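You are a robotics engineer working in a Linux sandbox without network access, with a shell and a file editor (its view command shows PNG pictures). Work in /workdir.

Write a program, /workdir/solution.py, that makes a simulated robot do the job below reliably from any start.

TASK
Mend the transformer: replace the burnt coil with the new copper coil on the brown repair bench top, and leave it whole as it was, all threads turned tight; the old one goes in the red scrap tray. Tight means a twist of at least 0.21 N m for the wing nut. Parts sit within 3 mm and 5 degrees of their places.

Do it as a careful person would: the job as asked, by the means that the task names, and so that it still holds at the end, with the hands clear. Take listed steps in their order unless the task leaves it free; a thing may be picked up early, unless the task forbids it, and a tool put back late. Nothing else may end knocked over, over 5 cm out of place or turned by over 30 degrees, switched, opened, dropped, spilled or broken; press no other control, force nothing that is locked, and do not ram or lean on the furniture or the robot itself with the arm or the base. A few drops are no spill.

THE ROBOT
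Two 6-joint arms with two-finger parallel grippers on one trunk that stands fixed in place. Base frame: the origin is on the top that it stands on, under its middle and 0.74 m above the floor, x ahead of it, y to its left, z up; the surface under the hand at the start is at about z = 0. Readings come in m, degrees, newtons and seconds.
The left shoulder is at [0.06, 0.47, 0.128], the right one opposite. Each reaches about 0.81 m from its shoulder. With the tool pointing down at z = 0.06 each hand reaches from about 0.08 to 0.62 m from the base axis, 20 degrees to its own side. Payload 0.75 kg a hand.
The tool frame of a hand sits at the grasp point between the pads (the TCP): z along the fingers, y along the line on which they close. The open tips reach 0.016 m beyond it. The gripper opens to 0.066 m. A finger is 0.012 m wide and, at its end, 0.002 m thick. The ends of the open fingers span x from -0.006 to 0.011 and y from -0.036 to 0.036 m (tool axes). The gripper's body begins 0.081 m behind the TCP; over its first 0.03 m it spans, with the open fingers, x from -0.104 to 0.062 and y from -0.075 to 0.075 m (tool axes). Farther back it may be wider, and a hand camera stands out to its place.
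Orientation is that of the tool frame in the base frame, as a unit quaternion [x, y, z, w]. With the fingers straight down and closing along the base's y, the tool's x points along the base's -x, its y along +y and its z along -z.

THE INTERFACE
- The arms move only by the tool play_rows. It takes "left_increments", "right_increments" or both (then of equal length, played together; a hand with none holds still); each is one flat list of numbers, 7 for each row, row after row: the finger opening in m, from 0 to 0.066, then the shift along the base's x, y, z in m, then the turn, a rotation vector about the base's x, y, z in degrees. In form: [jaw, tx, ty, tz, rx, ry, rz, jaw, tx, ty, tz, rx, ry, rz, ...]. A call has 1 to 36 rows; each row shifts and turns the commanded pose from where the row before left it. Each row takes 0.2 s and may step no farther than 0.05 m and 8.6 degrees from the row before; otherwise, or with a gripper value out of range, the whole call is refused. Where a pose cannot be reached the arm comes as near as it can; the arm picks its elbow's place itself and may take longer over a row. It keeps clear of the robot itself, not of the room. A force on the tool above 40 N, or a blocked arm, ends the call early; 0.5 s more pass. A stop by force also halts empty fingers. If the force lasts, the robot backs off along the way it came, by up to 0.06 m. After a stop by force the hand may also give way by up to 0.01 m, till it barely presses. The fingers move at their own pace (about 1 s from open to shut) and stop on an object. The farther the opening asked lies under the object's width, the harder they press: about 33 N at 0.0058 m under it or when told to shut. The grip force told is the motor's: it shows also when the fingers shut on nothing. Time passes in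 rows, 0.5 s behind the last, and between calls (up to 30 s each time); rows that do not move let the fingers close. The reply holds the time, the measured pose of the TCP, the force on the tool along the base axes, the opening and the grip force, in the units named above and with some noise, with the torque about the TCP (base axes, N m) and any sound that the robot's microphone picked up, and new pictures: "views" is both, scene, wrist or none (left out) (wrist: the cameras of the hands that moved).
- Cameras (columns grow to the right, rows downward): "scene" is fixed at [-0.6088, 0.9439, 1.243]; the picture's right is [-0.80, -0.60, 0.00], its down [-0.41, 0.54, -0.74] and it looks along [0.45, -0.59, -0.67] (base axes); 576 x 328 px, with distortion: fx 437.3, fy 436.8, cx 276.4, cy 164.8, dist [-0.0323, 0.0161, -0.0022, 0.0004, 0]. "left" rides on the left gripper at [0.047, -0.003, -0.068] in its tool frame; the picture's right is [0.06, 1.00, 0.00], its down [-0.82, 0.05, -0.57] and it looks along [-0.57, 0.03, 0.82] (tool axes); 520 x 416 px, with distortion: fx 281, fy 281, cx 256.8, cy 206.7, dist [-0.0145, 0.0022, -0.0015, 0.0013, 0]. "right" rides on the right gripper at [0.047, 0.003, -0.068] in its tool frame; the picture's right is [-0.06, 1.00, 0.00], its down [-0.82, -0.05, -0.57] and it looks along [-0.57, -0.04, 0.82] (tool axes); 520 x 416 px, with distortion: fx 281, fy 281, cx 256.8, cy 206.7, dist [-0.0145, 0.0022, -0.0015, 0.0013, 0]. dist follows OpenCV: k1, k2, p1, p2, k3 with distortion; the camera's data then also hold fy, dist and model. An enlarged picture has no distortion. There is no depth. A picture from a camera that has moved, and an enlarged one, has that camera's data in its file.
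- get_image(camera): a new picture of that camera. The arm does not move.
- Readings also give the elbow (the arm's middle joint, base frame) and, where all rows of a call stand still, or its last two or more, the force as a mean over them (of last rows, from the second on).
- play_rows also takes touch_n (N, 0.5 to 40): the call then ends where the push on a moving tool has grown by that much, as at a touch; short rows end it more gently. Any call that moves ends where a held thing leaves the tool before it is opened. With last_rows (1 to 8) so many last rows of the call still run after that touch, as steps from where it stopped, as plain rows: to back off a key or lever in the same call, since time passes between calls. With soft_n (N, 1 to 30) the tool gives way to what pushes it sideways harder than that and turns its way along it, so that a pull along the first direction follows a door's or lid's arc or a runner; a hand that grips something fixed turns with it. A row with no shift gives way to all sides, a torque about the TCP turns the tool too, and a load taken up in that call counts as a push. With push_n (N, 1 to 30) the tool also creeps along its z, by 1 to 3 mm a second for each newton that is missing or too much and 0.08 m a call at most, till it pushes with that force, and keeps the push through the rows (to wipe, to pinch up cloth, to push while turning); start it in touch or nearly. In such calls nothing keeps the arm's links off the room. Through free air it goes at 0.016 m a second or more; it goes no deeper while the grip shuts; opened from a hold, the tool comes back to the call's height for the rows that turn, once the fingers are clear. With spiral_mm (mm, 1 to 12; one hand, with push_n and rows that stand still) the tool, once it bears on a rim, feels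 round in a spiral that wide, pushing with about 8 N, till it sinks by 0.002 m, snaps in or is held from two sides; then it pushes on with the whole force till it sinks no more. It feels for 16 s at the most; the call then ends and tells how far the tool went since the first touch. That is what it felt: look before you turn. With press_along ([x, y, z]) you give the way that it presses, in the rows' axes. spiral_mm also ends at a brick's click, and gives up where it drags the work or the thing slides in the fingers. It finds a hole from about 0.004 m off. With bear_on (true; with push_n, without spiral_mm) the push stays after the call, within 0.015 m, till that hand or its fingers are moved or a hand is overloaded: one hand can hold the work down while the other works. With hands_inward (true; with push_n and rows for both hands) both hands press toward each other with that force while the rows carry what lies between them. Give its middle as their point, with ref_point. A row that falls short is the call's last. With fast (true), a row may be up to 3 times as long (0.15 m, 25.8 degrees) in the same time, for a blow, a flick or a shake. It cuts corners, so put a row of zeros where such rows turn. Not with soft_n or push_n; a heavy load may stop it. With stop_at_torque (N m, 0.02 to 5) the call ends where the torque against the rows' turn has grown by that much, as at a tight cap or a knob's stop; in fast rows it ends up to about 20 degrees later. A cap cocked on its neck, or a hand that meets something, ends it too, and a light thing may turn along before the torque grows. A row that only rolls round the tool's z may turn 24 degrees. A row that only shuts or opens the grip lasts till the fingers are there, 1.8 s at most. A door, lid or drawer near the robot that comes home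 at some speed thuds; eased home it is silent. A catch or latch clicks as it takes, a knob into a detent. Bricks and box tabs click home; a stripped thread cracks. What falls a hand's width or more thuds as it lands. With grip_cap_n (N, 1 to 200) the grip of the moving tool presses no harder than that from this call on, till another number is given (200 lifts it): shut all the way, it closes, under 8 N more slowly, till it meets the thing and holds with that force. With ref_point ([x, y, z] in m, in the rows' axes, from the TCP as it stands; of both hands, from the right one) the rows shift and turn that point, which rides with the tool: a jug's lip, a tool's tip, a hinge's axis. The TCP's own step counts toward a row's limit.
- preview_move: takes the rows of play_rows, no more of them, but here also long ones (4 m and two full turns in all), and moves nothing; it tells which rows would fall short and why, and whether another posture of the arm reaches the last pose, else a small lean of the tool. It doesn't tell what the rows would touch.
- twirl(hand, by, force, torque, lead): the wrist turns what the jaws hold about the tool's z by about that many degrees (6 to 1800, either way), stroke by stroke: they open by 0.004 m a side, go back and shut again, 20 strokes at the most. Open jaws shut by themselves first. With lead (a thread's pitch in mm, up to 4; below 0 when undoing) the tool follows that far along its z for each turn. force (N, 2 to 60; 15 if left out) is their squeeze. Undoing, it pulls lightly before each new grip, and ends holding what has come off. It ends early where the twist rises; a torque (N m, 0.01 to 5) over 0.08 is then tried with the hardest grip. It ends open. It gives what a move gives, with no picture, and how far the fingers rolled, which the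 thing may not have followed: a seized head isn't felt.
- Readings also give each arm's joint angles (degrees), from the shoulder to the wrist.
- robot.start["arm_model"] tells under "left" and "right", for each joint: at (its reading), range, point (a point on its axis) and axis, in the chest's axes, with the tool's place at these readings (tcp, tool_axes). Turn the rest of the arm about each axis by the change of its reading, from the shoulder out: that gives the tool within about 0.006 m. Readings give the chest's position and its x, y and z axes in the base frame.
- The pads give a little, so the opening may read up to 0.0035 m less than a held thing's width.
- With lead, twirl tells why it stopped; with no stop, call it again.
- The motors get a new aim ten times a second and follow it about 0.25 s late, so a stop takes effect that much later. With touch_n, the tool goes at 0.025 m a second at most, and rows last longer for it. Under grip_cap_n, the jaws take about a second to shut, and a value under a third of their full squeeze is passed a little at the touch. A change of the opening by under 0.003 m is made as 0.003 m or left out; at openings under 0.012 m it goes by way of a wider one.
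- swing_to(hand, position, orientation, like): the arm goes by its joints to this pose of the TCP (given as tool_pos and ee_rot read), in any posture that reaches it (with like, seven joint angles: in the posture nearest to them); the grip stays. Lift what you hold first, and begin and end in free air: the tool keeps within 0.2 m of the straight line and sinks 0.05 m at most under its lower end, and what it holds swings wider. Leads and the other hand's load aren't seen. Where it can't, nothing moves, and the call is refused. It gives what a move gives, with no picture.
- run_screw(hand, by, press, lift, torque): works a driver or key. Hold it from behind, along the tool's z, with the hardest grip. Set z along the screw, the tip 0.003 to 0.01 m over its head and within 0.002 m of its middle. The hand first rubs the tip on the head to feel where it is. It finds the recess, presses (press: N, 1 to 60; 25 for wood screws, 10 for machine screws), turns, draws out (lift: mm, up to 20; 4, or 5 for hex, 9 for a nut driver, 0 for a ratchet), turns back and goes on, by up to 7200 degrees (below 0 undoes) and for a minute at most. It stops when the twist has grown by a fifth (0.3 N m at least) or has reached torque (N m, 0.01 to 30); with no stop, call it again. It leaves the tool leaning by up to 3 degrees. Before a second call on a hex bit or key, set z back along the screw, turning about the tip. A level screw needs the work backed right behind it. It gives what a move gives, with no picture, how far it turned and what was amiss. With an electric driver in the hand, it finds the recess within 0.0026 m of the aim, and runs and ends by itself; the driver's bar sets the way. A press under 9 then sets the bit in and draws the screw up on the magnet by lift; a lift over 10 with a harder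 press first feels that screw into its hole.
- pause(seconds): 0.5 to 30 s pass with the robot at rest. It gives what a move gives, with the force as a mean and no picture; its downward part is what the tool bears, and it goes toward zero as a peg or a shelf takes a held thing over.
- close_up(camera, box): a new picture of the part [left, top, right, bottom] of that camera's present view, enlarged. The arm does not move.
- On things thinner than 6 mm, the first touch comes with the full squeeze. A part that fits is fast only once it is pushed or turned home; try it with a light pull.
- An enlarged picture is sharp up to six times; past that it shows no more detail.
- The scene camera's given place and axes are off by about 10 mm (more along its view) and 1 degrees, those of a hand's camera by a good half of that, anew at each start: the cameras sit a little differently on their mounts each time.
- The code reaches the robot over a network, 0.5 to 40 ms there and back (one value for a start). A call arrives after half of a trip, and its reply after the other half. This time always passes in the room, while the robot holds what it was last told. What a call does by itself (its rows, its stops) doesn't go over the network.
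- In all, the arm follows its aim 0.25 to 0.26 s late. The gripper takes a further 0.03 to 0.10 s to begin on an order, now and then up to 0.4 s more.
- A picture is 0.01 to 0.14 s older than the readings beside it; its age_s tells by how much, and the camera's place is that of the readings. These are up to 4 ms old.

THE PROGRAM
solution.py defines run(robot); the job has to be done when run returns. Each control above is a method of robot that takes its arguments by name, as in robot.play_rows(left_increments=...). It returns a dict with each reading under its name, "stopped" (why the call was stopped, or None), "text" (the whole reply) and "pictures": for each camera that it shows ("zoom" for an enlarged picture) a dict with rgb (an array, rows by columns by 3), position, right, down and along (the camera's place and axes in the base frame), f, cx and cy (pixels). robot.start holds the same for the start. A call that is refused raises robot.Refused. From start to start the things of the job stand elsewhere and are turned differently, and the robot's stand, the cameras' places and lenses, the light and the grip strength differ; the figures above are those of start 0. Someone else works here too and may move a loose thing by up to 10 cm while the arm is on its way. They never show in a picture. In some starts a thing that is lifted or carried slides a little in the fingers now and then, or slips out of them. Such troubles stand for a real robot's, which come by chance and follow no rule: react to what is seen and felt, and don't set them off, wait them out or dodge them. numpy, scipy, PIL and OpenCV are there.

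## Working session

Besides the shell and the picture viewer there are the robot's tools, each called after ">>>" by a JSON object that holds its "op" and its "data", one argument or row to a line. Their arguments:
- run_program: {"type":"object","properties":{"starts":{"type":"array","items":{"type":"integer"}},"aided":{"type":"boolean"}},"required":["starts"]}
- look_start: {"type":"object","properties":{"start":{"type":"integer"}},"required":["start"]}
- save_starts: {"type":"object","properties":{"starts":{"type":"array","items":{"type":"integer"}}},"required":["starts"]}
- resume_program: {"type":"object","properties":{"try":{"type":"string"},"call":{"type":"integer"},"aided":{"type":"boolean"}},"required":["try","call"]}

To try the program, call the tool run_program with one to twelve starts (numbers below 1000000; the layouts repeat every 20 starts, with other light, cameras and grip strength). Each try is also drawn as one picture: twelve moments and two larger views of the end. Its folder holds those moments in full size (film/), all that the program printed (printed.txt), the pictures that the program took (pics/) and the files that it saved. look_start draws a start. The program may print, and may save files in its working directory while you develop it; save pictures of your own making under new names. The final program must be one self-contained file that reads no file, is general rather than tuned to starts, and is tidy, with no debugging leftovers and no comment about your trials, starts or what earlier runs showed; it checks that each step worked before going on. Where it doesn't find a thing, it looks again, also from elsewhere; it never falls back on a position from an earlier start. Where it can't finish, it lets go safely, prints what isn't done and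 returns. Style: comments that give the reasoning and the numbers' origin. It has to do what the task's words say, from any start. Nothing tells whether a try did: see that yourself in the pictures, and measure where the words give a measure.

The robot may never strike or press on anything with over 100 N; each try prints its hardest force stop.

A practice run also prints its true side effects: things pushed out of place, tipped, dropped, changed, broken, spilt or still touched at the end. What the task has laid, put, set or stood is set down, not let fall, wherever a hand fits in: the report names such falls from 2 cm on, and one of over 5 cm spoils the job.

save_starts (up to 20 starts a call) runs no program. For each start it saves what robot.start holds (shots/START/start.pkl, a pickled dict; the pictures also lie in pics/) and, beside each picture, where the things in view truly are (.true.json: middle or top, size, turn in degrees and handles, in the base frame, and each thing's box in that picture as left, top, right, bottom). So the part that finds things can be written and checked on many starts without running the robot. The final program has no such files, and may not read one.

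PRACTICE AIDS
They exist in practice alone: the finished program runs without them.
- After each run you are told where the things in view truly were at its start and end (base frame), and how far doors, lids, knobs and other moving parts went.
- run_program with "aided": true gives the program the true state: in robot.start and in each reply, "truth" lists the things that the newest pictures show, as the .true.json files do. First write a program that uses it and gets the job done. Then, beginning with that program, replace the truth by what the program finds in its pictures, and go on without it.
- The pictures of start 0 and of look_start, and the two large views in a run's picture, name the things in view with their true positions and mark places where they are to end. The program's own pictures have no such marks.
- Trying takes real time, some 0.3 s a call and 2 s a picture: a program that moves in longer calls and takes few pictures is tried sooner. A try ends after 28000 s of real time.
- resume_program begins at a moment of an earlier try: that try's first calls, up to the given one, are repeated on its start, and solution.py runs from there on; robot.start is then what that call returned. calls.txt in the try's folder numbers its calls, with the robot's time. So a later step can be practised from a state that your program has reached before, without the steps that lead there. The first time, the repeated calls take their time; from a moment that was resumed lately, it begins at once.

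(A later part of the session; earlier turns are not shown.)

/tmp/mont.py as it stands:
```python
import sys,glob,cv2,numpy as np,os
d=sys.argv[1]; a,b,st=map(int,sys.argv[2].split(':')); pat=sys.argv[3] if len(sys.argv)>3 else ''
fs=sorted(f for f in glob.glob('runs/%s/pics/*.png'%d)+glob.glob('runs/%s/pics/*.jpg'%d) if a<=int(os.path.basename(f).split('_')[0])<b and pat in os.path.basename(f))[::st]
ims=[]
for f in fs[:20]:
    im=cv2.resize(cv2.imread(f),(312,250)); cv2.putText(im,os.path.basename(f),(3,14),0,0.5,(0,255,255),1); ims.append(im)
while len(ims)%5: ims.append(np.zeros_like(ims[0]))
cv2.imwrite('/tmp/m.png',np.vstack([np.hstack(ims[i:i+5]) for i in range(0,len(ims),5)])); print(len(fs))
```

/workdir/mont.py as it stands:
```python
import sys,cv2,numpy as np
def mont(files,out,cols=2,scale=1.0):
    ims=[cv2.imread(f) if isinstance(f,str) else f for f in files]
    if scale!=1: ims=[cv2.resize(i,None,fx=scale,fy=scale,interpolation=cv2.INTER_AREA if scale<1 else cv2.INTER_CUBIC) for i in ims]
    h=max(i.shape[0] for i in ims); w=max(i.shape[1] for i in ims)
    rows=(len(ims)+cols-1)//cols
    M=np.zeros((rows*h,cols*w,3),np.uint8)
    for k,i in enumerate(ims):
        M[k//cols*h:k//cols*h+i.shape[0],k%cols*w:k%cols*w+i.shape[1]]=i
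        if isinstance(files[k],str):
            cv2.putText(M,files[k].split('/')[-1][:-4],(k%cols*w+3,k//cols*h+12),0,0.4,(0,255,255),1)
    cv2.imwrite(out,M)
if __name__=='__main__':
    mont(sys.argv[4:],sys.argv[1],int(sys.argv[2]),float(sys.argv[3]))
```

>>> {"op": "run_program", "data": {
  "starts": [43,46,49,51,55,57]
}}

```text
start 43: the program ran to its end; ended at 1171 s after 862 calls; force stops 0; side effects: none; picture: runs/045_start43/film.png
truly, at the start (base frame, m): copper coil middle [0.155, 0.015, 0.056], turned -90.0 degrees; copper coil middle [0.052, -0.159, 0.03], turned -130.0 degrees; copper coil middle [0.155, -0.095, 0.056], turned -90.0 degrees; clamp channel middle [0.155, -0.04, 0.093], turned -90.0 degrees; wing nut middle [0.155, 0.046, 0.107], turned -90.0 degrees; wing nut middle [0.155, -0.126, 0.107], turned -90.0 degrees; burnt coil middle [0.155, -0.04, 0.056], turned -90.0 degrees; red scrap tray top [0.185, 0.235, 0.004], turned -90.0 degrees; leaflet middle [0.406, -0.135, 0.133], turned -106.0 degrees; transformer core middle [0.155, -0.04, 0.057], turned -90.0 degrees; red scrap tray middle [0.185, 0.235, 0.015], turned -90.0 degrees
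truly, at the end (base frame, m): copper coil middle [0.155, 0.015, 0.056], turned -90.0 degrees; copper coil middle [0.155, -0.04, 0.056], turned -90.0 degrees; copper coil middle [0.155, -0.095, 0.056], turned -90.0 degrees; clamp channel middle [0.155, -0.04, 0.093], turned -90.0 degrees; wing nut middle [0.155, 0.046, 0.107], turned -136.0 degrees; wing nut middle [0.155, -0.126, 0.107], turned 52.0 degrees; burnt coil middle [0.184, 0.236, 0.034], turned -63.0 degrees; red scrap tray top [0.185, 0.235, 0.004], turned -90.0 degrees; red scrap tray middle [0.185, 0.235, 0.015], turned -90.0 degrees; transformer core middle [0.155, -0.04, 0.057], turned -90.0 degrees; leaflet middle [0.406, -0.135, 0.133], turned -106.0 degrees
The transformer is mended and the burnt coil is in the scrap tray.

start 46: the program ran to its end; ended at 1111 s after 841 calls; force stops 0; side effects: none; picture: runs/045_start46/film.png
truly, at the start (base frame, m): copper coil middle [0.155, 0.065, 0.056], turned -90.0 degrees; copper coil middle [0.107, -0.167, 0.03], turned 116.0 degrees; copper coil middle [0.155, -0.045, 0.056], turned -90.0 degrees; laminated bar middle [0.155, 0.01, 0.088], turned -90.0 degrees; clamp channel middle [0.155, 0.01, 0.093], turned -90.0 degrees; wing nut middle [0.155, 0.096, 0.107], turned -90.0 degrees; wing nut middle [0.155, -0.076, 0.107], turned -90.0 degrees; burnt coil middle [0.155, 0.01, 0.056], turned -90.0 degrees; red scrap tray middle [0.185, 0.285, 0.015], turned -90.0 degrees; transformer core middle [0.155, 0.01, 0.057], turned -90.0 degrees; leaflet middle [0.366, -0.168, 0.133], turned -102.0 degrees
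truly, at the end (base frame, m): copper coil middle [0.155, 0.065, 0.056], turned -90.0 degrees; copper coil middle [0.155, 0.01, 0.056], turned 90.0 degrees; copper coil middle [0.155, -0.045, 0.056], turned -90.0 degrees; laminated bar middle [0.155, 0.011, 0.088], turned -90.0 degrees; clamp channel middle [0.155, 0.011, 0.093], turned -90.0 degrees; wing nut middle [0.155, 0.096, 0.107], turned -136.0 degrees; wing nut middle [0.155, -0.076, 0.107], turned 52.0 degrees; burnt coil middle [0.183, 0.29, 0.034], turned -55.0 degrees; red scrap tray middle [0.185, 0.285, 0.015], turned -90.0 degrees; leaflet middle [0.366, -0.168, 0.133], turned -102.0 degrees; yellow wound tooth middle [-0.115, -0.25, 0.034], turned -84.0 degrees; transformer core middle [0.155, 0.01, 0.057], turned -90.0 degrees
The transformer is mended and the burnt coil is in the scrap tray.

start 49: the program ran to its end; ended at 1141 s after 846 calls; force stops 0; side effects: none; picture: runs/045_start49/film.png
truly, at the start (base frame, m): copper coil middle [0.105, -0.035, 0.056], turned -90.0 degrees; copper coil middle [-0.174, -0.218, 0.03], turned -142.0 degrees; copper coil middle [0.105, -0.145, 0.056], turned -90.0 degrees; clamp channel middle [0.105, -0.09, 0.093], turned -90.0 degrees; red scrap tray top [0.135, 0.185, 0.004], turned -90.0 degrees; transformer core middle [0.105, -0.09, 0.057], turned -90.0 degrees; leaflet middle [0.383, -0.009, 0.133], turned -79.0 degrees
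truly, at the end (base frame, m): copper coil middle [0.105, -0.035, 0.056], turned -90.0 degrees; copper coil middle [0.105, -0.09, 0.056], turned 90.0 degrees; copper coil middle [0.105, -0.145, 0.056], turned -90.0 degrees; laminated bar middle [0.105, -0.09, 0.088], turned -90.0 degrees; clamp channel middle [0.104, -0.09, 0.093], turned -90.0 degrees; wing nut middle [0.105, -0.004, 0.107], turned 30.0 degrees; burnt coil middle [0.134, 0.183, 0.034], turned -74.0 degrees; red scrap tray top [0.135, 0.185, 0.004], turned -90.0 degrees; red scrap tray middle [0.135, 0.185, 0.015], turned -90.0 degrees; transformer core middle [0.105, -0.09, 0.057], turned -90.0 degrees; yellow wound tooth middle [-0.165, -0.35, 0.034], turned -84.0 degrees; leaflet middle [0.383, -0.009, 0.133], turned -79.0 degrees
The transformer is mended and the burnt coil is in the scrap tray.

start 51: the program ran to its end; ended at 1081 s after 802 calls; force stops 0; side effects: none; picture: runs/045_start51/film.png
truly, at the start (base frame, m): copper coil middle [0.155, 0.015, 0.056], turned -90.0 degrees; copper coil middle [-0.037, -0.133, 0.03], turned 14.0 degrees; copper coil middle [0.155, -0.095, 0.056], turned -90.0 degrees; laminated bar middle [0.155, -0.04, 0.088], turned -90.0 degrees; clamp channel middle [0.155, -0.04, 0.093], turned -90.0 degrees; wing nut middle [0.155, 0.046, 0.107], turned -90.0 degrees; wing nut middle [0.155, -0.126, 0.107], turned -90.0 degrees; burnt coil middle [0.155, -0.04, 0.056], turned -90.0 degrees; red scrap tray top [0.185, 0.235, 0.004], turned -90.0 degrees; leaflet middle [0.353, -0.127, 0.133], turned -100.0 degrees; transformer core middle [0.155, -0.04, 0.057], turned -90.0 degrees; red scrap tray middle [0.185, 0.235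, 0.015], turned -90.0 degrees
truly, at the end (base frame, m): copper coil middle [0.155, 0.015, 0.056], turned -90.0 degrees; copper coil middle [0.155, -0.04, 0.056], turned -90.0 degrees; copper coil middle [0.155, -0.095, 0.056], turned -90.0 degrees; laminated bar middle [0.156, -0.039, 0.088], turned -90.0 degrees; clamp channel middle [0.156, -0.039, 0.093], turned -90.0 degrees; wing nut middle [0.155, 0.046, 0.107], turned -136.0 degrees; wing nut middle [0.155, -0.126, 0.107], turned 58.0 degrees; burnt coil middle [0.184, 0.238, 0.034], turned -59.0 degrees; red scrap tray top [0.185, 0.235, 0.004], turned -90.0 degrees; red scrap tray middle [0.185, 0.235, 0.015], turned -90.0 degrees; leaflet middle [0.353, -0.127, 0.133], turned -100.0 degrees; transformer core middle [0.155, -0.04, 0.057], turned -90.0 degrees
The transformer is mended and the burnt coil is in the scrap tray.

start 55: the program ran to its end; ended at 1126 s after 830 calls; force stops 0; side effects: none; picture: runs/045_start55/film.png
truly, at the start (base frame, m): copper coil middle [0.105, 0.015, 0.056], turned -90.0 degrees; copper coil middle [0.103, -0.25, 0.03], turned -10.0 degrees; copper coil middle [0.105, -0.095, 0.056], turned -90.0 degrees; clamp channel middle [0.105, -0.04, 0.093], turned -90.0 degrees; wing nut middle [0.105, 0.046, 0.107], turned -90.0 degrees; wing nut middle [0.105, -0.126, 0.107], turned -90.0 degrees; burnt coil middle [0.105, -0.04, 0.056], turned -90.0 degrees; red scrap tray top [0.135, 0.235, 0.004], turned -90.0 degrees; leaflet middle [0.357, -0.127, 0.133], turned -92.0 degrees; transformer core middle [0.105, -0.04, 0.057], turned -90.0 degrees; red scrap tray middle [0.135, 0.235, 0.015], turned -90.0 degrees
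truly, at the end (base frame, m): copper coil middle [0.105, 0.015, 0.056], turned -90.0 degrees; copper coil middle [0.105, -0.04, 0.056], turned -90.0 degrees; copper coil middle [0.105, -0.095, 0.056], turned -90.0 degrees; clamp channel middle [0.105, -0.041, 0.093], turned -90.0 degrees; wing nut middle [0.105, 0.046, 0.107], turned -140.0 degrees; wing nut middle [0.105, -0.126, 0.107], turned 43.0 degrees; burnt coil middle [0.137, 0.238, 0.034], turned -72.0 degrees; red scrap tray top [0.135, 0.235, 0.004], turned -90.0 degrees; red scrap tray middle [0.135, 0.235, 0.015], turned -90.0 degrees; leaflet middle [0.357, -0.127, 0.133], turned -92.0 degrees; transformer core middle [0.105, -0.04, 0.057], turned -90.0 degrees
The transformer is mended and the burnt coil is in the scrap tray.

start 57: the program ran to its end; ended at 1100 s after 821 calls; force stops 0; side effects: none; picture: runs/045_start57/film.png
truly, at the start (base frame, m): copper coil middle [0.205, 0.015, 0.056], turned -90.0 degrees; copper coil middle [0.189, -0.233, 0.03], turned -156.0 degrees; copper coil middle [0.205, -0.095, 0.056], turned -90.0 degrees; clamp channel middle [0.205, -0.04, 0.093], turned -90.0 degrees; burnt coil middle [0.205, -0.04, 0.056], turned -90.0 degrees; red scrap tray top [0.235, 0.235, 0.004], turned -90.0 degrees; leaflet middle [0.466, 0.028, 0.133], turned -99.0 degrees; red scrap tray middle [0.235, 0.235, 0.015], turned -90.0 degrees; transformer core middle [0.205, -0.04, 0.057], turned -90.0 degrees
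truly, at the end (base frame, m): copper coil middle [0.205, 0.015, 0.056], turned -90.0 degrees; copper coil middle [0.205, -0.039, 0.056], turned -90.0 degrees; copper coil middle [0.205, -0.095, 0.056], turned -90.0 degrees; clamp channel middle [0.205, -0.041, 0.093], turned -90.0 degrees; wing nut middle [0.205, 0.046, 0.107], turned -159.0 degrees; wing nut middle [0.205, -0.126, 0.107], turned 40.0 degrees; burnt coil middle [0.236, 0.236, 0.034], turned -53.0 degrees; red scrap tray top [0.235, 0.235, 0.004], turned -90.0 degrees; red scrap tray middle [0.235, 0.235, 0.015], turned -90.0 degrees; yellow wound tooth middle [-0.065, -0.3, 0.034], turned -84.0 degrees; transformer core middle [0.205, -0.04, 0.057], turned -90.0 degrees; leaflet middle [0.466, 0.028, 0.133], turned -99.0 degrees
The transformer is mended and the burnt coil is in the scrap tray.
```

View /workdir/runs/045_start46/film.png

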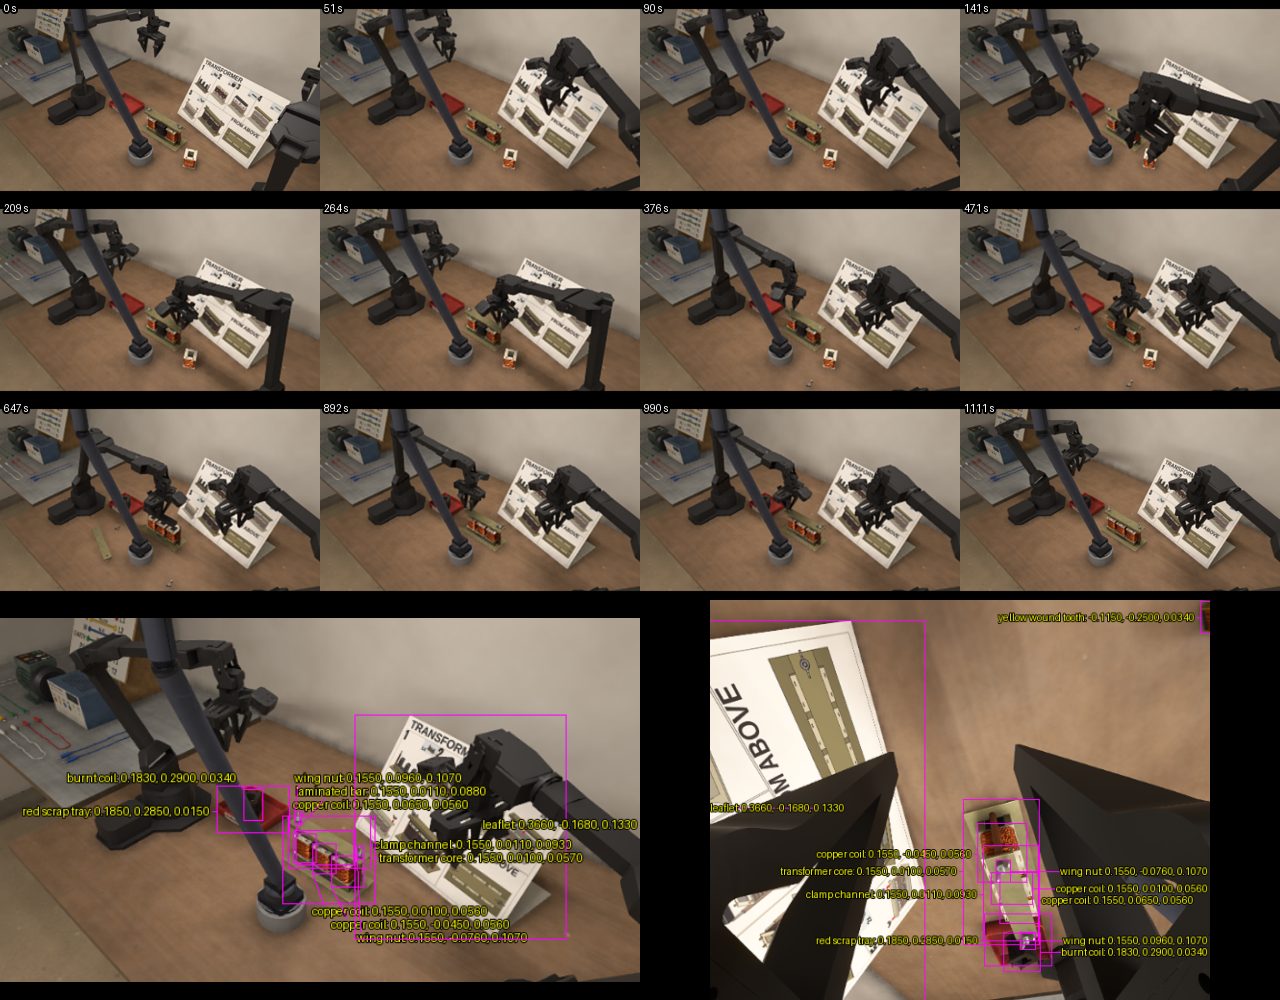

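```bash
cd /workdir; cat runs/045_start46/printed.txt; ls runs/045_start46; grep -n "MISHAP\|LOCATED\|STOPPED\|ENDED\|ASTRAY\|GRIP\|DROP\|plan\|FAILED\|parking\|RECOV" runs/044_start1/notes.txt | cut -c1-200 | head -70
```

```text
The transformer is mended and the burnt coil is in the scrap tray.
calls.txt
film
film.png
pics
printed.txt
solution.py
44:[93 158] plan new coil #0 3.8 right  twist -80 tilt 10 lean 10 across 180 others [61.1, 3.8, 37.4, 17.9]
52:[113 202] DROP copper coil [136.37 -89.59 122.58]
53:[113 202] GRIP 0.0656 0.0
54:[113 202] MISHAP Missing dropstep ['new coil']
66:[132 248] LOCATED new coil False [  18.48 -162.75   22.36  -84.32  -56.04  -86.23] was [ 136.37  -89.59  122.58  -21.3    11.9  -124.37]
67:[133 248] plan new coil #0 25.9 right MAKESHIFT twist -28 tilt 1 lean 90 across 180 others [998.3, 952.7, 26.3, 25.9]
74:[147 267] MISHAP Crooked dropstep ['']
75:[148 267] parking new coil #0 [ 148.1  -141.49    0.     -0.     -0.   -104.85]
84:[166 286] plan new coil #0 21.0 right MAKESHIFT twist 0 tilt 40 lean 50 across 180 others [11584.5, 11641.8, 29.1, 21.0]
89:[193 321] MISHAP Missing dropstep ['new coil']
97:[202 336] LOCATED new coil False [ 145.2  -163.04    7.76  -71.45  -55.81  -86.3 ] was [ 140.88 -170.58   24.08  -80.46  -62.18  -79.93]
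98:[203 336] plan new coil #0 22.3 right MAKESHIFT twist 0 tilt 20 lean 60 across 180 others [1172.7, 1234.9, 25.4, 22.3]
105:[218 357] MISHAP Crooked dropstep ['']
106:[219 357] parking new coil #0 [ 121.16 -155.78    0.     -0.     -0.   -100.45]
115:[237 375] plan new coil #0 25.9 right MAKESHIFT twist 0 tilt 0 lean 90 across 180 others [10921.1, 10968.2, 26.7, 25.9]
122:[252 392] MISHAP Crooked dropstep ['']
123:[253 392] parking new coil #0 [ 148.1  -141.49    0.     -0.     -0.   -104.74]
132:[271 410] plan new coil #0 25.9 right MAKESHIFT twist 0 tilt 0 lean 90 across 180 others [11796.2, 11852.7, 27.1, 25.9]
139:[286 426] MISHAP Crooked dropstep ['']
140:[287 426] parking new coil #0 [ 148.1  -141.49    0.     -0.     -0.   -105.08]
149:[305 443] plan new coil #0 25.9 right MAKESHIFT twist -1 tilt 0 lean 90 across 180 others [11730.8, 11784.4, 27.2, 25.9]
156:[320 459] MISHAP Crooked dropstep ['']
157:[321 459] parking new coil #0 [ 148.1  -141.49    0.     -0.     -0.   -104.93]
166:[339 476] plan new coil #0 25.9 right MAKESHIFT twist -0 tilt 0 lean 90 across 180 others [11560.7, 11617.0, 29.1, 25.9]
173:[353 491] MISHAP Crooked dropstep ['']
174:[354 491] parking new coil #0 [ 148.1  -141.49    0.     -0.     -0.   -105.08]
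183:[372 508] plan new coil #0 25.9 right MAKESHIFT twist -0 tilt 0 lean 90 across 180 others [11594.4, 11651.4, 30.0, 25.9]
190:[386 523] MISHAP Crooked dropstep ['']
191:[387 523] parking new coil #0 [ 148.1  -141.49    0.     -0.     -0.   -105.26]
200:[405 540] plan new coil #0 25.9 right MAKESHIFT twist 0 tilt 0 lean 90 across 180 others [11691.2, 11746.6, 30.0, 25.9]
207:[421 557] MISHAP Crooked dropstep ['']
208:[422 557] parking new coil #0 [ 148.1  -141.49    0.     -0.     -0.   -104.67]
217:[440 574] plan new coil #0 25.9 right MAKESHIFT twist -0 tilt 0 lean 90 across 180 others [11643.1, 11699.6, 29.2, 25.9]
224:[454 589] MISHAP Crooked dropstep ['']
225:[455 589] parking new coil #0 [ 148.1  -141.49    0.     -0.     -0.   -104.92]
234:[473 606] plan new coil #0 25.9 right MAKESHIFT twist 0 tilt 0 lean 90 across 180 others [11598.6, 11655.5, 26.4, 25.9]
241:[486 620] MISHAP Crooked dropstep ['']
242:[486 620] FAILED too many mishaps
243:[487 620] parking new coil #0 [ 148.1  -141.49    0.     -0.     -0.   -105.03]
328:[603 763] parking right wing nut #0 [ 286.66 -190.13    0.      0.      0.     50.79]
338:[621 784] plan right wing nut #0 3.1 right  twist -0 tilt 1 lean 0 across -0 others [111.5, 3.1, 69.6, 18.6]
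346:[638 804] DROP wing nut [ 311.86 -149.37  119.87]
347:[638 804] GRIP 0.0443 0.1
348:[638 804] MISHAP Missing dropstep ['right wing nut']
359:[651 822] LOCATED right wing nut False [ 270.91 -136.11  -25.37    5.48    6.4    70.93] was [ 311.86 -149.37  119.87  -18.85  -26.98   49.9 ]
360:[652 822] plan right wing nut #0 20.6 right MAKESHIFT twist 4 tilt 18 lean 20 across -10 others [75.9, 38.1, 85.2, 20.6]
367:[665 844] MISHAP Crooked dropstep ['']
368:[666 844] parking right wing nut #0 [ 299.24 -174.58    0.      0.      0.    136.61]
377:[684 864] plan right wing nut #0 3.3 right  twist -95 tilt 1 lean 0 across 180 others [99.5, 3.3, 57.3, 18.8]
384:[698 884] RECOVERED
386:[702 894] DROP wing nut [ 280.13 -200.36  119.55]
387:[702 894] GRIP 0.0443 0.0
388:[702 894] MISHAP Missing dropstep ['right wing nut']
398:[714 908] LOCATED right wing nut False [ 314.92 -227.85   -3.34   -0.48   -0.29 -128.78] was [ 280.13 -200.36  119.55  -16.29   27.99 -126.32]
399:[715 908] plan right wing nut #0 3.1 right  twist 8 tilt 0 lean 0 across 180 others [153.2, 3.1, 81.3, 18.6]
406:[728 926] RECOVERED
408:[732 933] DROP wing nut [ 309.51 -186.08  123.22]
409:[732 933] GRIP 0.0445 0.1
410:[732 933] MISHAP Missing dropstep ['right wing nut']
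421:[744 948] LOCATED right wing nut False [ 338.11 -221.13   -2.81   -0.28    0.02 -157.39] was [ 309.51 -186.08  123.22   20.01   29.69 -125.15]
422:[745 948] plan right wing nut #0 3.1 right  twist -19 tilt 0 lean 0 across 180 others [156.9, 3.1, 121.3, 18.6]
429:[757 963] RECOVERED
430:[758 963] parking right wing nut #0 [ 286.66 -190.13    0.     -0.     -0.   -129.04]
```

```bash
cd /workdir; sed -n '84,105p;346,367p' runs/044_start1/notes.txt | cut -c1-220; echo ======; grep -n "MISHAP\|LOCATED\|STOPPED\|ENDED\|ASTRAY\|GRIP\|DROP\|plan\|FAILED\|parking\|RECOV\|gripped" runs/044_start2/notes.txt | cut -c1-190 | awk '/nut/{f=1} f' | head -50
```

```text
[166 286] plan new coil #0 21.0 right MAKESHIFT twist 0 tilt 40 lean 50 across 180 others [11584.5, 11641.8, 29.1, 21.0]
[167 286]  fly right #0 top 0.165 cost 0.1
[170 291]    see new coil 0.92 n810 (1) [-0.2  -1.02  0.22 -0.32 -0.02  0.16]
[173 294]    see new coil 0.91 n976 (1) [-0.08  0.38 -0.25 -0.03 -0.12  0.1 ]
[190 317] gripped new coil None 0.0656 0.1 [-0.42 -1.7  -4.09 -0.64  0.15 -0.11]
[193 321] MISHAP Missing dropstep ['new coil']
[194 321]  fly right #0 top 0.180 cost 0.1
[197 324]  fly right #0 top 0.185 cost 0.0
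[200 329]  fly right #0 top 0.181 cost 0.0
[202 336]    spot new coil 0.79 n230 [ 145.2  -163.04    7.76  -52.32   66.98   60.85] [0.85 0.88]
[202 336]    spot new coil 0.69 n188 [ 177.51 -146.7    18.48 -117.1     2.49  106.73] [0.69 0.48]
[202 336]    spot new coil 0.71 n242 [ 124.07 -131.16   18.18 -129.68   31.59 -120.03] [0.66 0.53]
[202 336]    spot new coil 0.68 n280 [ 158.19 -120.58   20.29  -17.21 -120.88  118.26] [0.71 0.74]
[202 336] LOCATED new coil False [ 145.2  -163.04    7.76  -71.45  -55.81  -86.3 ] was [ 140.88 -170.58   24.08  -80.46  -62.18  -79.93]
[203 336] plan new coil #0 22.3 right MAKESHIFT twist 0 tilt 20 lean 60 across 180 others [1172.7, 1234.9, 25.4, 22.3]
[204 336]  fly right #0 top 0.185 cost 0.1
[207 345]    see new coil 0.73 n736 (1) [-1.37 -4.36  4.55 -7.74  2.53  0.  ]
[210 348]    see new coil 0.63 n1044 (1) [-1.56  1.3   3.99  7.16 -1.6   0.18]
[215 355] gripped new coil None 0.0515 27.0 [-0.14 -0.03 -0.79  0.31 -0.39 -0.13]
[216 357] lifted None [ 1.09  2.28 34.67  0.36 -0.21  0.  ] F [ 0.7  2.8 -2. ]
[218 357]    load 0.87 n1210 [-0.91 -3.24  2.42 -7.72  2.52  0.06] in hand [-10.62   0.04 -14.63  -0.15 -68.5   -0.45]
[218 357] MISHAP Crooked dropstep ['']
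[638 804] DROP wing nut [ 311.86 -149.37  119.87]
[638 804] GRIP 0.0443 0.1
[638 804] MISHAP Missing dropstep ['right wing nut']
[639 804]  fly right #0 top 0.210 cost 0.0
[643 807]  fly right #0 top 0.211 cost 0.0
[647 812]  fly right #0 top 0.180 cost 0.1
[651 822]    spot right wing nut 0.59 n217 [ 270.94 -134.24   -2.28   -1.33   -1.07   72.2 ] [0.76 0.66]
[651 822]    spot right wing nut 0.53 n204 [ 269.69 -130.45  -10.69    8.99   -6.82   66.28] [0.78 0.58]
[651 822]    spot right wing nut 0.64 n198 [ 269.4  -134.27   -5.46   -0.67    0.17   72.64] [0.77 0.6 ]
[651 822]    spot right wing nut 0.65 n196 [ 269.24 -134.14   -6.     -0.62    0.16   72.68] [0.77 0.61]
[651 822]    spot right wing nut 0.77 n156 [ 270.91 -136.13  -25.38    5.46    6.42   71.  ] [0.65 0.6 ]
[651 822]    spot right wing nut 0.77 n160 [ 270.91 -136.11  -25.37    5.48    6.4    70.93] [0.66 0.6 ]
[651 822]    spot right wing nut 0.52 n75 [ 255.74 -132.91    5.77   95.08  -48.67   95.72] [0.22 0.18]
[651 822] LOCATED right wing nut False [ 270.91 -136.11  -25.37    5.48    6.4    70.93] was [ 311.86 -149.37  119.87  -18.85  -26.98   49.9 ]
[652 822] plan right wing nut #0 20.6 right MAKESHIFT twist 4 tilt 18 lean 20 across -10 others [75.9, 38.1, 85.2, 20.6]
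[653 822]  fly right #0 top 0.180 cost 0.1
[656 835]    see right wing nut 0.60 n362 (4) [ 0.51  3.91 24.51 -0.6  -7.14 26.16]
[659 837]    see right wing nut 0.67 n370 (1) [ 0.09 -0.88  0.62  0.85 -0.24  0.29]
[662 842] gripped right wing nut None 0.0312 29.6 [ 0.65 -0.28  0.05  0.26 -0.01 -0.26]
[663 844] lifted None [ 0.79 -0.18 32.2   0.17 -0.32 -0.21] F [-0.2  1.5 -1. ]
[665 844]    load 0.67 n497 [-0.59  0.32  0.32 -0.41  0.52 10.54] in hand [ -0.81   0.14   3.05  -2.03 -20.71 -10.47]
[665 844] MISHAP Crooked dropstep ['']
======
236:[390 605] parking right wing nut #0 [ 194.11 -247.04    0.      0.      0.     60.02]
246:[408 625] plan right wing nut #0 3.1 right  twist 1 tilt 1 lean 0 across -0 others [147.5, 3.1, 83.0, 18.7]
250:[417 635] gripped right wing nut None 0.0315 32.1 [ 0.52 -0.19  0.95  0.28 -0.23  0.15]
254:[424 644] DROP wing nut [ 213.5  -244.9   120.22]
255:[424 644] GRIP 0.0436 0.1
256:[424 644] MISHAP Missing dropstep ['right wing nut']
269:[448 677] LOCATED right wing nut False [ 165.66 -192.37    7.22    9.77    7.08   43.74] was [ 213.5  -244.9   120.22  -33.29   -6.9    57.4 ]
270:[449 677] plan right wing nut #0 21.7 right MAKESHIFT twist -4 tilt 20 lean 15 across 20 others [269.4, 151.5, 89.6, 21.7]
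273:[453 689] MISHAP Missing dropstep ['right wing nut']
282:[465 706] LOCATED right wing nut False [ 165.92 -192.11    7.9    10.52    6.77   43.78] was [ 165.66 -192.37    7.22    9.77    7.08   43.74]
283:[466 706] plan right wing nut #0 21.8 right MAKESHIFT twist -14 tilt 19 lean 15 across 10 others [330.0, 209.7, 91.1, 21.8]
286:[470 718] MISHAP Missing dropstep ['right wing nut']
295:[482 735] LOCATED right wing nut False [ 165.4  -191.03    7.01   11.17    6.53   43.91] was [ 165.92 -192.11    7.9    10.52    6.77   43.78]
296:[483 735] plan right wing nut #0 21.9 right MAKESHIFT twist -4 tilt 18 lean 10 across 20 others [326.5, 205.0, 91.0, 21.9]
299:[487 747] MISHAP Missing dropstep ['right wing nut']
308:[499 765] LOCATED right wing nut False [ 166.63 -191.92    8.46   10.52    6.19   44.48] was [ 165.4  -191.03    7.01   11.17    6.53   43.91]
309:[500 765] plan right wing nut #0 21.6 right MAKESHIFT twist -13 tilt 19 lean 15 across 10 others [366.5, 246.0, 89.1, 21.6]
312:[504 777] MISHAP Missing dropstep ['right wing nut']
322:[516 795] LOCATED right wing nut False [ 168.36 -189.83    5.75    6.42  -11.99   44.05] was [ 166.63 -191.92    8.46   10.52    6.19   44.48]
323:[517 795] plan right wing nut #0 5.0 right  twist -25 tilt 13 lean 0 across -0 others [124.0, 5.0, 94.1, 19.4]
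326:[521 806] MISHAP Missing dropstep ['right wing nut']
334:[533 824] LOCATED right wing nut False [ 166.   -192.11    8.29   10.28    7.45   43.8 ] was [ 168.36 -189.83    5.75    6.42  -11.99   44.05]
335:[534 824] plan right wing nut #0 21.9 right MAKESHIFT twist -4 tilt 20 lean 15 across 20 others [332.6, 213.7, 93.2, 21.9]
338:[538 836] MISHAP Missing dropstep ['right wing nut']
347:[550 854] LOCATED right wing nut False [ 166.55 -191.35    8.41   11.2     6.08   44.3 ] was [ 166.   -192.11    8.29   10.28    7.45   43.8 ]
348:[551 854] plan right wing nut #0 21.7 right MAKESHIFT twist -14 tilt 20 lean 15 across 10 others [413.5, 291.3, 90.8, 21.7]
351:[555 866] MISHAP Missing dropstep ['right wing nut']
360:[567 884] LOCATED right wing nut False [ 168.51 -189.45    5.18    7.38  -12.48   43.88] was [ 166.55 -191.35    8.41   11.2     6.08   44.3 ]
361:[568 884] plan right wing nut #0 4.8 right  twist -25 tilt 14 lean 0 across -0 others [126.8, 4.8, 96.6, 19.4]
364:[572 895] MISHAP Missing dropstep ['right wing nut']
372:[584 914] LOCATED right wing nut False [ 166.09 -191.97    8.16   10.29    7.85   43.83] was [ 168.51 -189.45    5.18    7.38  -12.48   43.88]
373:[585 914] plan right wing nut #0 22.0 right MAKESHIFT twist -4 tilt 20 lean 15 across 20 others [324.9, 206.3, 96.1, 22.0]
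376:[589 926] MISHAP Missing dropstep ['right wing nut']
385:[601 944] LOCATED right wing nut False [ 168.6  -189.51    5.41    6.54  -11.91   44.05] was [ 166.09 -191.97    8.16   10.29    7.85   43.83]
386:[602 944] plan right wing nut #0 5.0 right  twist -25 tilt 13 lean 0 across -0 others [124.1, 5.0, 95.5, 19.4]
389:[606 956] MISHAP Missing dropstep ['right wing nut']
397:[618 974] LOCATED right wing nut False [ 169.83 -193.04    7.3    -6.44  -11.23   44.3 ] was [ 168.6  -189.51    5.41    6.54  -11.91   44.05]
398:[619 974] plan right wing nut #0 4.7 right  twist -25 tilt 13 lean 0 across -0 others [90.0, 4.7, 83.1, 21.1]
401:[623 986] MISHAP Missing dropstep ['right wing nut']
402:[623 986] FAILED too many mishaps
```

```bash
cd /workdir; sed -n '256,282p' runs/044_start2/notes.txt | cut -c1-200; ls runs/044_start2 | grep "v04[3-6]"; cat dev/t8.py | head -30; cd runs/044_start2; C=4 K=0.7 python3 ../../dev/t8.py $(ls | grep "v04[3-6]" | head -4)
```

```text
[424 644] MISHAP Missing dropstep ['right wing nut']
[425 644]  fly right #0 top 0.180 cost 0.0
[429 647]  fly right #0 top 0.181 cost 0.0
[433 652]  fly right #0 top 0.180 cost 0.0
[436 659] strangers [[0.165, -0.187, 0.003]]
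[437 659]  fly right #0 top 0.180 cost 0.0
[441 664]  fly right #0 top 0.180 cost 0.0
[445 669]  fly right #0 top 0.180 cost 0.0
[448 677]    spot right wing nut 0.54 n230 [ 167.9  -190.73    6.65    5.73  -11.53   43.52] [0.39 0.58]
[448 677]    spot right wing nut 0.67 n200 [ 165.62 -192.55    7.64    9.28    7.61   43.79] [0.42 0.49]
[448 677]    spot right wing nut 0.67 n238 [ 165.66 -192.37    7.22    9.77    7.08   43.74] [0.5  0.49]
[448 677]    spot right wing nut 0.57 n228 [ 169.73 -193.01    5.91   -7.68  -12.27   43.79] [0.53 0.52]
[448 677]    spot right wing nut 0.57 n215 [ 169.71 -193.04    5.93   -7.74  -12.1    43.61] [0.54 0.56]
[448 677] LOCATED right wing nut False [ 165.66 -192.37    7.22    9.77    7.08   43.74] was [ 213.5  -244.9   120.22  -33.29   -6.9    57.4 ]
[449 677] plan right wing nut #0 21.7 right MAKESHIFT twist -4 tilt 20 lean 15 across 20 others [269.4, 151.5, 89.6, 21.7]
[450 677]  fly right #0 top 0.180 cost 0.1
[453 689]    see right wing nut 0.29 n316 (8) [ 1.47  1.27  3.67 -3.03 -9.64  9.21]
[453 689] MISHAP Missing dropstep ['right wing nut']
[454 689]  fly right #0 top 0.180 cost 0.1
[458 694]  fly right #0 top 0.180 cost 0.0
[462 698]  fly right #0 top 0.183 cost 0.0
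[465 706]    spot right wing nut 0.53 n229 [ 168.21 -189.91    5.58    7.03  -12.22   43.8 ] [0.55 0.39]
[465 706]    spot right wing nut 0.68 n194 [ 165.92 -192.11    7.9    10.52    6.77   43.78] [0.5  0.46]
[465 706]    spot right wing nut 0.68 n228 [ 165.92 -192.07    7.75   10.64    6.62   43.78] [0.44 0.5 ]
[465 706]    spot right wing nut 0.56 n231 [ 169.99 -193.4     6.92   -6.24  -12.81   43.72] [0.53 0.52]
[465 706]    spot right wing nut 0.55 n232 [ 169.92 -193.32    7.14   -5.88  -12.82   43.87] [0.53 0.47]
[465 706] LOCATED right wing nut False [ 165.92 -192.11    7.9    10.52    6.77   43.78] was [ 165.66 -192.37    7.22    9.77    7.08   43.74]
v0436_search.pkl
v0448_search.pkl
v0453_see.pkl
v0465_search.pkl
import sys,runpy; sys.path.insert(0,"/workdir")
g=runpy.run_path('/workdir/dev/build.py'); globals().update({k:v for k,v in g.items() if not k.startswith('__')})
from mont import mont
def load(f):
    u=g['_U'](open(f,'rb')); vs,items,h=u.load(); out=[]
    for jpg,f_,c,T,sol,brown in vs:
        v=View(dict(rgb=cv2.imdecode(jpg,1),f=f_,cx=c[0],cy=c[1],position=T[:3,3],right=T[:3,0],down=T[:3,1],along=T[:3,2])); v.cover.solids=sol; v.brown=brown; out.append(v)
    its=[]
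    for s,T in items:
        if isinstance(s,tuple):
            legs,parts=s; s=Shape().add(CORE)
            for x in (-55,0,55)*legs: s.add(LEG,at(x))
            for sh,F in parts: s.add(sh,F)
        its.append((s,T))
    return out,its,h
if __name__=='__main__':
    ims=[]; k=float(os.environ.get('K',1))
    for f in sys.argv[1:]:
        vs,its,h=load(f)
        for v in vs:
            im=draw(v,[] if os.environ.get('RAW') else its,k*520/v.size[0]); cv2.putText(im,f.split('/')[-1][:-4],(3,12),0,0.4,(0,255,255),1); ims.append(im)
    mont(ims,'/tmp/m.png',int(os.environ.get('C',2)))
```

View /tmp/m.png

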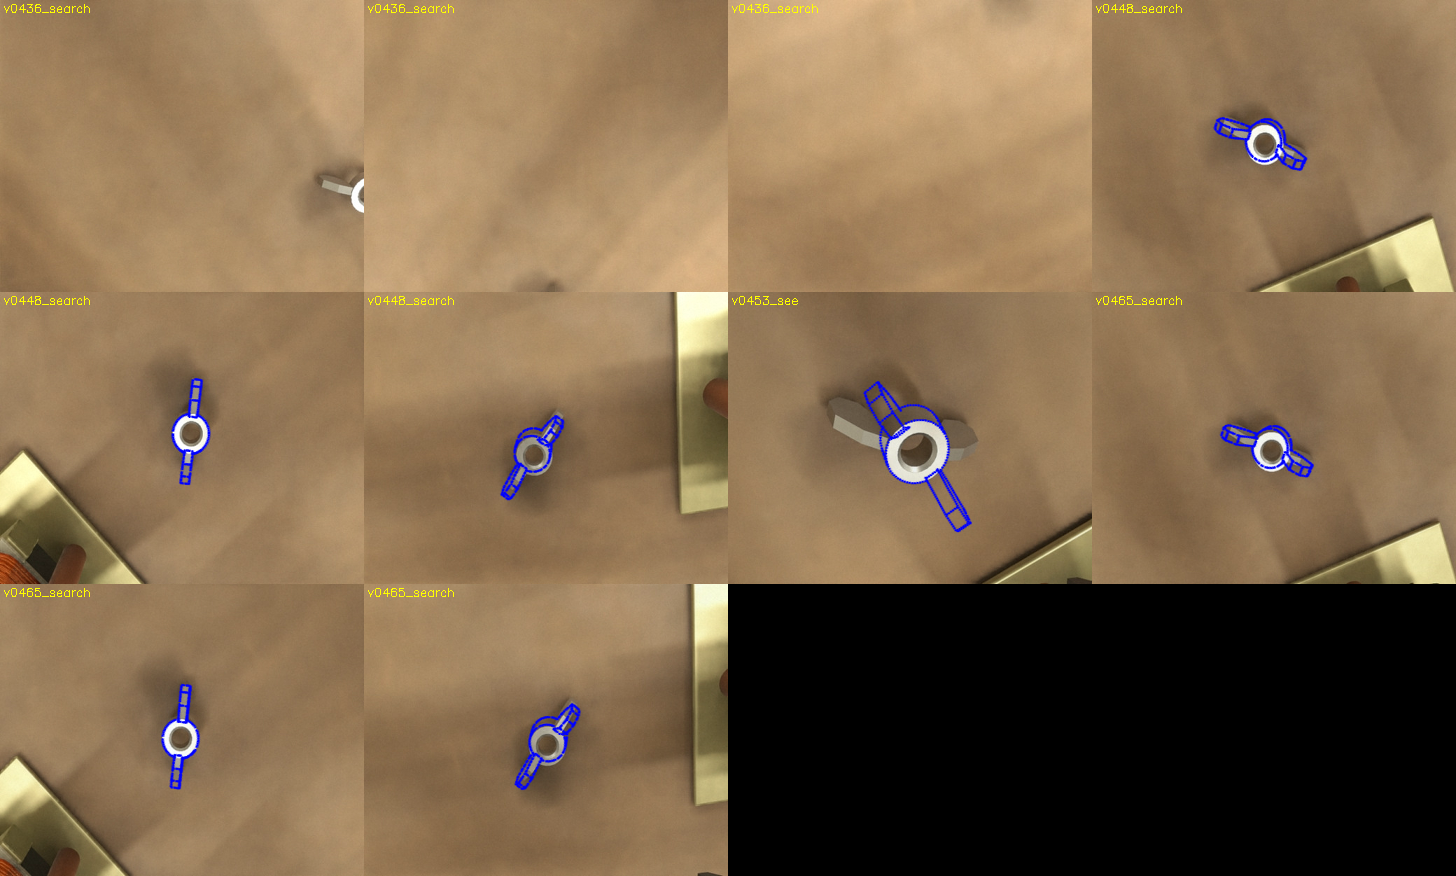

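```bash
cd /workdir; for d in runs/0*; do f=$d/notes.txt; [ -f $f ] || continue; grep -q DROP $f && continue; grep -A40 " GRIP " $f | grep " GRIP \|MISHAP\|LOCATED" | cut -c1-170 | sed "s|^|${d#runs/} |"; done | head -60; ls runs | sed 's/_.*//' | uniq -c | tr '\n' ' '
```

```text
033_start18 [352 681] GRIP 0.0446 0.1
033_start18 [352 681] MISHAP Slipped scrap ['']
033_start4 [423 708] GRIP 0.0197 0.0
033_start4 [423 708] MISHAP Slipped install ['']
033_start4 [426 712] LOCATED laminated bar [-227.45 -218.75    0.      0.      0.    -66.5 ] was [-229.97 -215.41   36.8     0.64    1.41  -66.  ]
034_start18 [324 551] GRIP 0.0198 0.1
034_start18 [324 551] MISHAP Slipped lay_aside ['']
034_start18 [331 566] LOCATED laminated bar True [208.67 -90.44  79.78   0.25  -0.15 -90.53] was [ 189.44 -141.59  145.59    2.36    1.55  -89.83]
035_start17 [297 576] GRIP 0.0278 0.1
035_start17 [297 576] MISHAP Slipped lay_aside ['']
035_start17 [304 592] LOCATED clamp channel False [ 301.67 -325.16   -2.18    0.33    3.35 -148.78] was [ 334.62 -304.83   87.43    0.69   -0.38 -148.61]
036_start14 [413 662] GRIP 0.0445 0.2
036_start14 [413 662] MISHAP Slipped install ['']
036_start14 [420 676] LOCATED new coil False [255.53 -40.42  71.35   9.17  -7.58 -90.1 ] was [254.86 -39.76  83.52  -1.03   0.49 -90.31]
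036_start17 [414 647] GRIP 0.0197 0.2
036_start17 [414 647] MISHAP Slipped install ['']
036_start17 [421 661] LOCATED laminated bar False [ -28.57 -183.6    -5.      3.02    2.63  -72.76] was [ -26.75 -184.78   15.88    1.14    1.36  -73.12]
036_start6 [351 565] GRIP 0.0446 0.1
036_start6 [351 565] MISHAP Slipped scrap ['']
036_start6 [358 580] LOCATED burnt coil True [153.6   14.65  25.66   2.17   2.76 -90.06] was [153.92  11.17  52.81   0.08  -0.71 -90.27]
042_start21 [393 568] GRIP 0.0428 0.0
042_start21 [393 568] MISHAP Missing scrap ['burnt coil']
042_start21 [402 583] LOCATED burnt coil True [258.89  13.19  26.25  -0.26  -0.54 -89.72] was [259.04  10.32  69.57  -0.67  -1.17 -89.41]
      1 002       1 003       1 004       2 005       1 006       1 007       2 008       1 009       1 010       1 011       2 012       1 013       1 014       1 015       2 016       2 017       1 018       1 019       1 020       1 021       1 022       1 023       1 024       1 025       1 026       1 027       2 028      10 029       8 030       4 031       2 032       6 033       2 034      12 035       7 036       1 037       6 038       2 039       1 040       6 041       6 042       6 043       6 044       6 045 
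```

```bash
cd /workdir; head -c 1500 runs/045_start43/calls.txt; echo; for d in runs/045*; do echo $d $(grep -ci "slip\|leaves\|left the" $d/calls.txt) $(wc -l < $d/calls.txt); done; ls runs/045_start43/pics | head -5; cat dev/logwrap.py
```

```text
1 0.8 s swing_to
2 2.3 s play_rows
3 3.0 s swing_to
4 4.6 s play_rows
5 4.7 s preview_move
6 9.0 s play_rows
7 9.1 s get_image
8 12.5 s preview_move
9 16.9 s play_rows
10 16.9 s get_image
11 20.8 s preview_move
12 23.4 s play_rows
13 26.7 s play_rows
14 26.8 s get_image
15 26.8 s close_up
16 26.8 s close_up
17 31.8 s play_rows
18 31.8 s get_image
19 39.7 s play_rows
20 39.7 s get_image
21 40.2 s preview_move
22 46.1 s play_rows
23 46.2 s get_image
24 46.2 s preview_move
25 49.2 s play_rows
26 49.2 s get_image
27 49.3 s preview_move
28 52.2 s play_rows
29 52.2 s get_image
30 52.3 s preview_move
31 56.9 s play_rows
32 56.9 s get_image
33 56.9 s preview_move
34 61.5 s play_rows
35 61.5 s get_image
36 61.6 s preview_move
37 66.1 s play_rows
38 66.2 s get_image
39 66.2 s preview_move
40 70.4 s play_rows
41 70.4 s get_image
42 70.5 s preview_move
43 74.8 s play_rows
44 74.9 s get_image
45 74.9 s preview_move
46 79.5 s play_rows
47 79.5 s get_image
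48 79.6 s preview_move
49 84.1 s play_rows
50 84.1 s get_image
51 84.3 s preview_move
52 92.0 s play_rows
53 94.6 s play_rows
54 96.9 s play_rows
55 97.0 s get_image
56 97.0 s close_up
57 97.0 s close_up
58 102.0 s play_rows
59 102.0 s get_image
60 109.8 s play_rows
61 109.9 s get_image
62 110.2 s preview_move
63 118.0 s play_rows
64 120.6 s play_rows
65 120.6 s get_image
66 120.6 s preview_move
67 123.6 s play_rows
68 123.6 s get_image
69 123.7 s preview_move
70 126.6 s play_rows
71 126.7 s get_image
72 126.7 s preview_move
73 131.1 s pl
runs/045_start43 0 862
runs/045_start46 0 841
runs/045_start49 0 846
runs/045_start51 0 802
runs/045_start55 0 830
runs/045_start57 0 821
000_left.json
000_left.png
000_right.json
000_right.png
000_scene.json
import time, pickle, numpy as np
class Logged:
    """dev only: keeps every call and reply"""
    def __init__(s, robot):
        s._r=robot; s.base=0; s.start=robot.start; s.Refused=robot.Refused; s.log=[('start',{},s._strip(robot.start))]
    def _strip(s,r):
        r=dict(r); r['pictures']={c:{k:v for k,v in p.items() if k!='rgb'} for c,p in r.get('pictures',{}).items()}
        return r
    def __getattr__(s,name):
        f=getattr(s._r,name)
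        def call(**kw):
            t=time.time(); r=f(**kw); s.log.append((name,kw,dict(s._strip(r),wall=(t,time.time(),time.process_time())))); return r
        return call
    def save(s):
        pickle.dump(s.log,open('log.pkl','wb'))
```

```bash
cd /workdir; for d in 035_start17 033_start18 036_start14; do echo == $d; grep -B7 -A3 " GRIP " runs/$d/notes.txt | cut -c1-170; done
```

```text
== 035_start17
[290 562] lifted None [ 0.47  1.22 33.44  0.43 -0.04  0.04] F [2.2 7.7 0.8]
[292 562]    load 0.77 n554 [ 0.01  1.35 -0.23 -0.1  -0.35 -0.05] in hand [-1.28 -0.07  0.34  0.35 -0.29  0.05]
[292 562] parking clamp channel 0.7 [ 334.39 -305.29    0.     -0.     -0.   -149.  ]
[292 562]  fly right top 0.155 cost 0.0
[295 570]    load 0.73 n494 [-0.42 -0.25 -4.24  0.15 -0.38 -0.03] in hand [-0.67  0.01  4.57  0.07  0.11  0.03]
[295 570]    free? 0 16 65
[295 570]  fly right top 0.159 cost 0.0
[297 576] GRIP 0.0278 0.1
[297 576] MISHAP Slipped lay_aside ['']
[298 576]  fly right top 0.180 cost 0.0
[300 579]  fly right top 0.180 cost 0.0
== 033_start18
[337 658]  fly left top 0.242 cost 0.0
[340 662]    core 0.72 n788 [-0.8   0.15  0.85 -0.29  0.04  0.04]
[340 662]    see burnt coil 0.82 n1060 (1) [ 0.26 -0.51 -0.21  0.25  0.05 -0.14] off seat [ 0.51  0.26 -0.21 -0.04  0.26 -0.13]
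[344 667]    core 0.73 n814 [ 0.48 -0.88 -0.17  0.22  0.06 -0.35]
[344 667]    see burnt coil 0.81 n1182 (1) [-0.27  0.53  0.27 -0.18 -0.09  0.18] off seat [-0.02 -0.01  0.06  0.05  0.08  0.05]
[350 677] gripped burnt coil 4 0.0515 29.7 [-0.2   0.14  0.88  0.17  0.03 -0.08]
[352 681] lifted stopped in row 15 (left hand): the held thing left the tool; the commanded pose is now the measured one [ 0.83 -2.33 78.74 -1.79 -0.66  0.1 ] F [-2.4  6.
[352 681] GRIP 0.0446 0.1
[352 681] MISHAP Slipped scrap ['']
[353 681]  fly left top 0.240 cost 0.0
[354 686]  fly right top 0.241 cost 0.0
== 036_start14
[377 619]    see new coil 0.77 n1469 (1) [-0.15  0.42 -0.17  0.08 -0.    0.03]
[395 634] gripped new coil -1 0.0515 32.3 [-0.79 -0.4  10.38  0.48 -0.34  0.2 ]
[396 636] lifted None [ 2.63  1.51 42.61  0.79 -1.35  0.11] F [-1.   1.9  2.1]
[398 636]    load 0.74 n1479 [ 0.13 -0.17  0.16 -0.13  0.28 -0.14] in hand [-0.58 -0.   10.22  0.28 -0.11  0.14]
[398 636]  fly right top 0.202 cost 0.2
[402 646]    load 0.69 n1479 [-0.    0.07 -0.08 -0.21 -0.35 -0.15] in hand [-0.7  -0.07 10.3   0.34 -0.32  0.17]
[402 646]    core 0.74 n450 [ 0.17 -0.62 -0.03  0.32 -0.03  0.04]
[413 662] GRIP 0.0445 0.2
[413 662] MISHAP Slipped install ['']
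[414 662]  fly right top 0.180 cost 0.0
[416 664]  fly right top 0.180 cost 0.0
```

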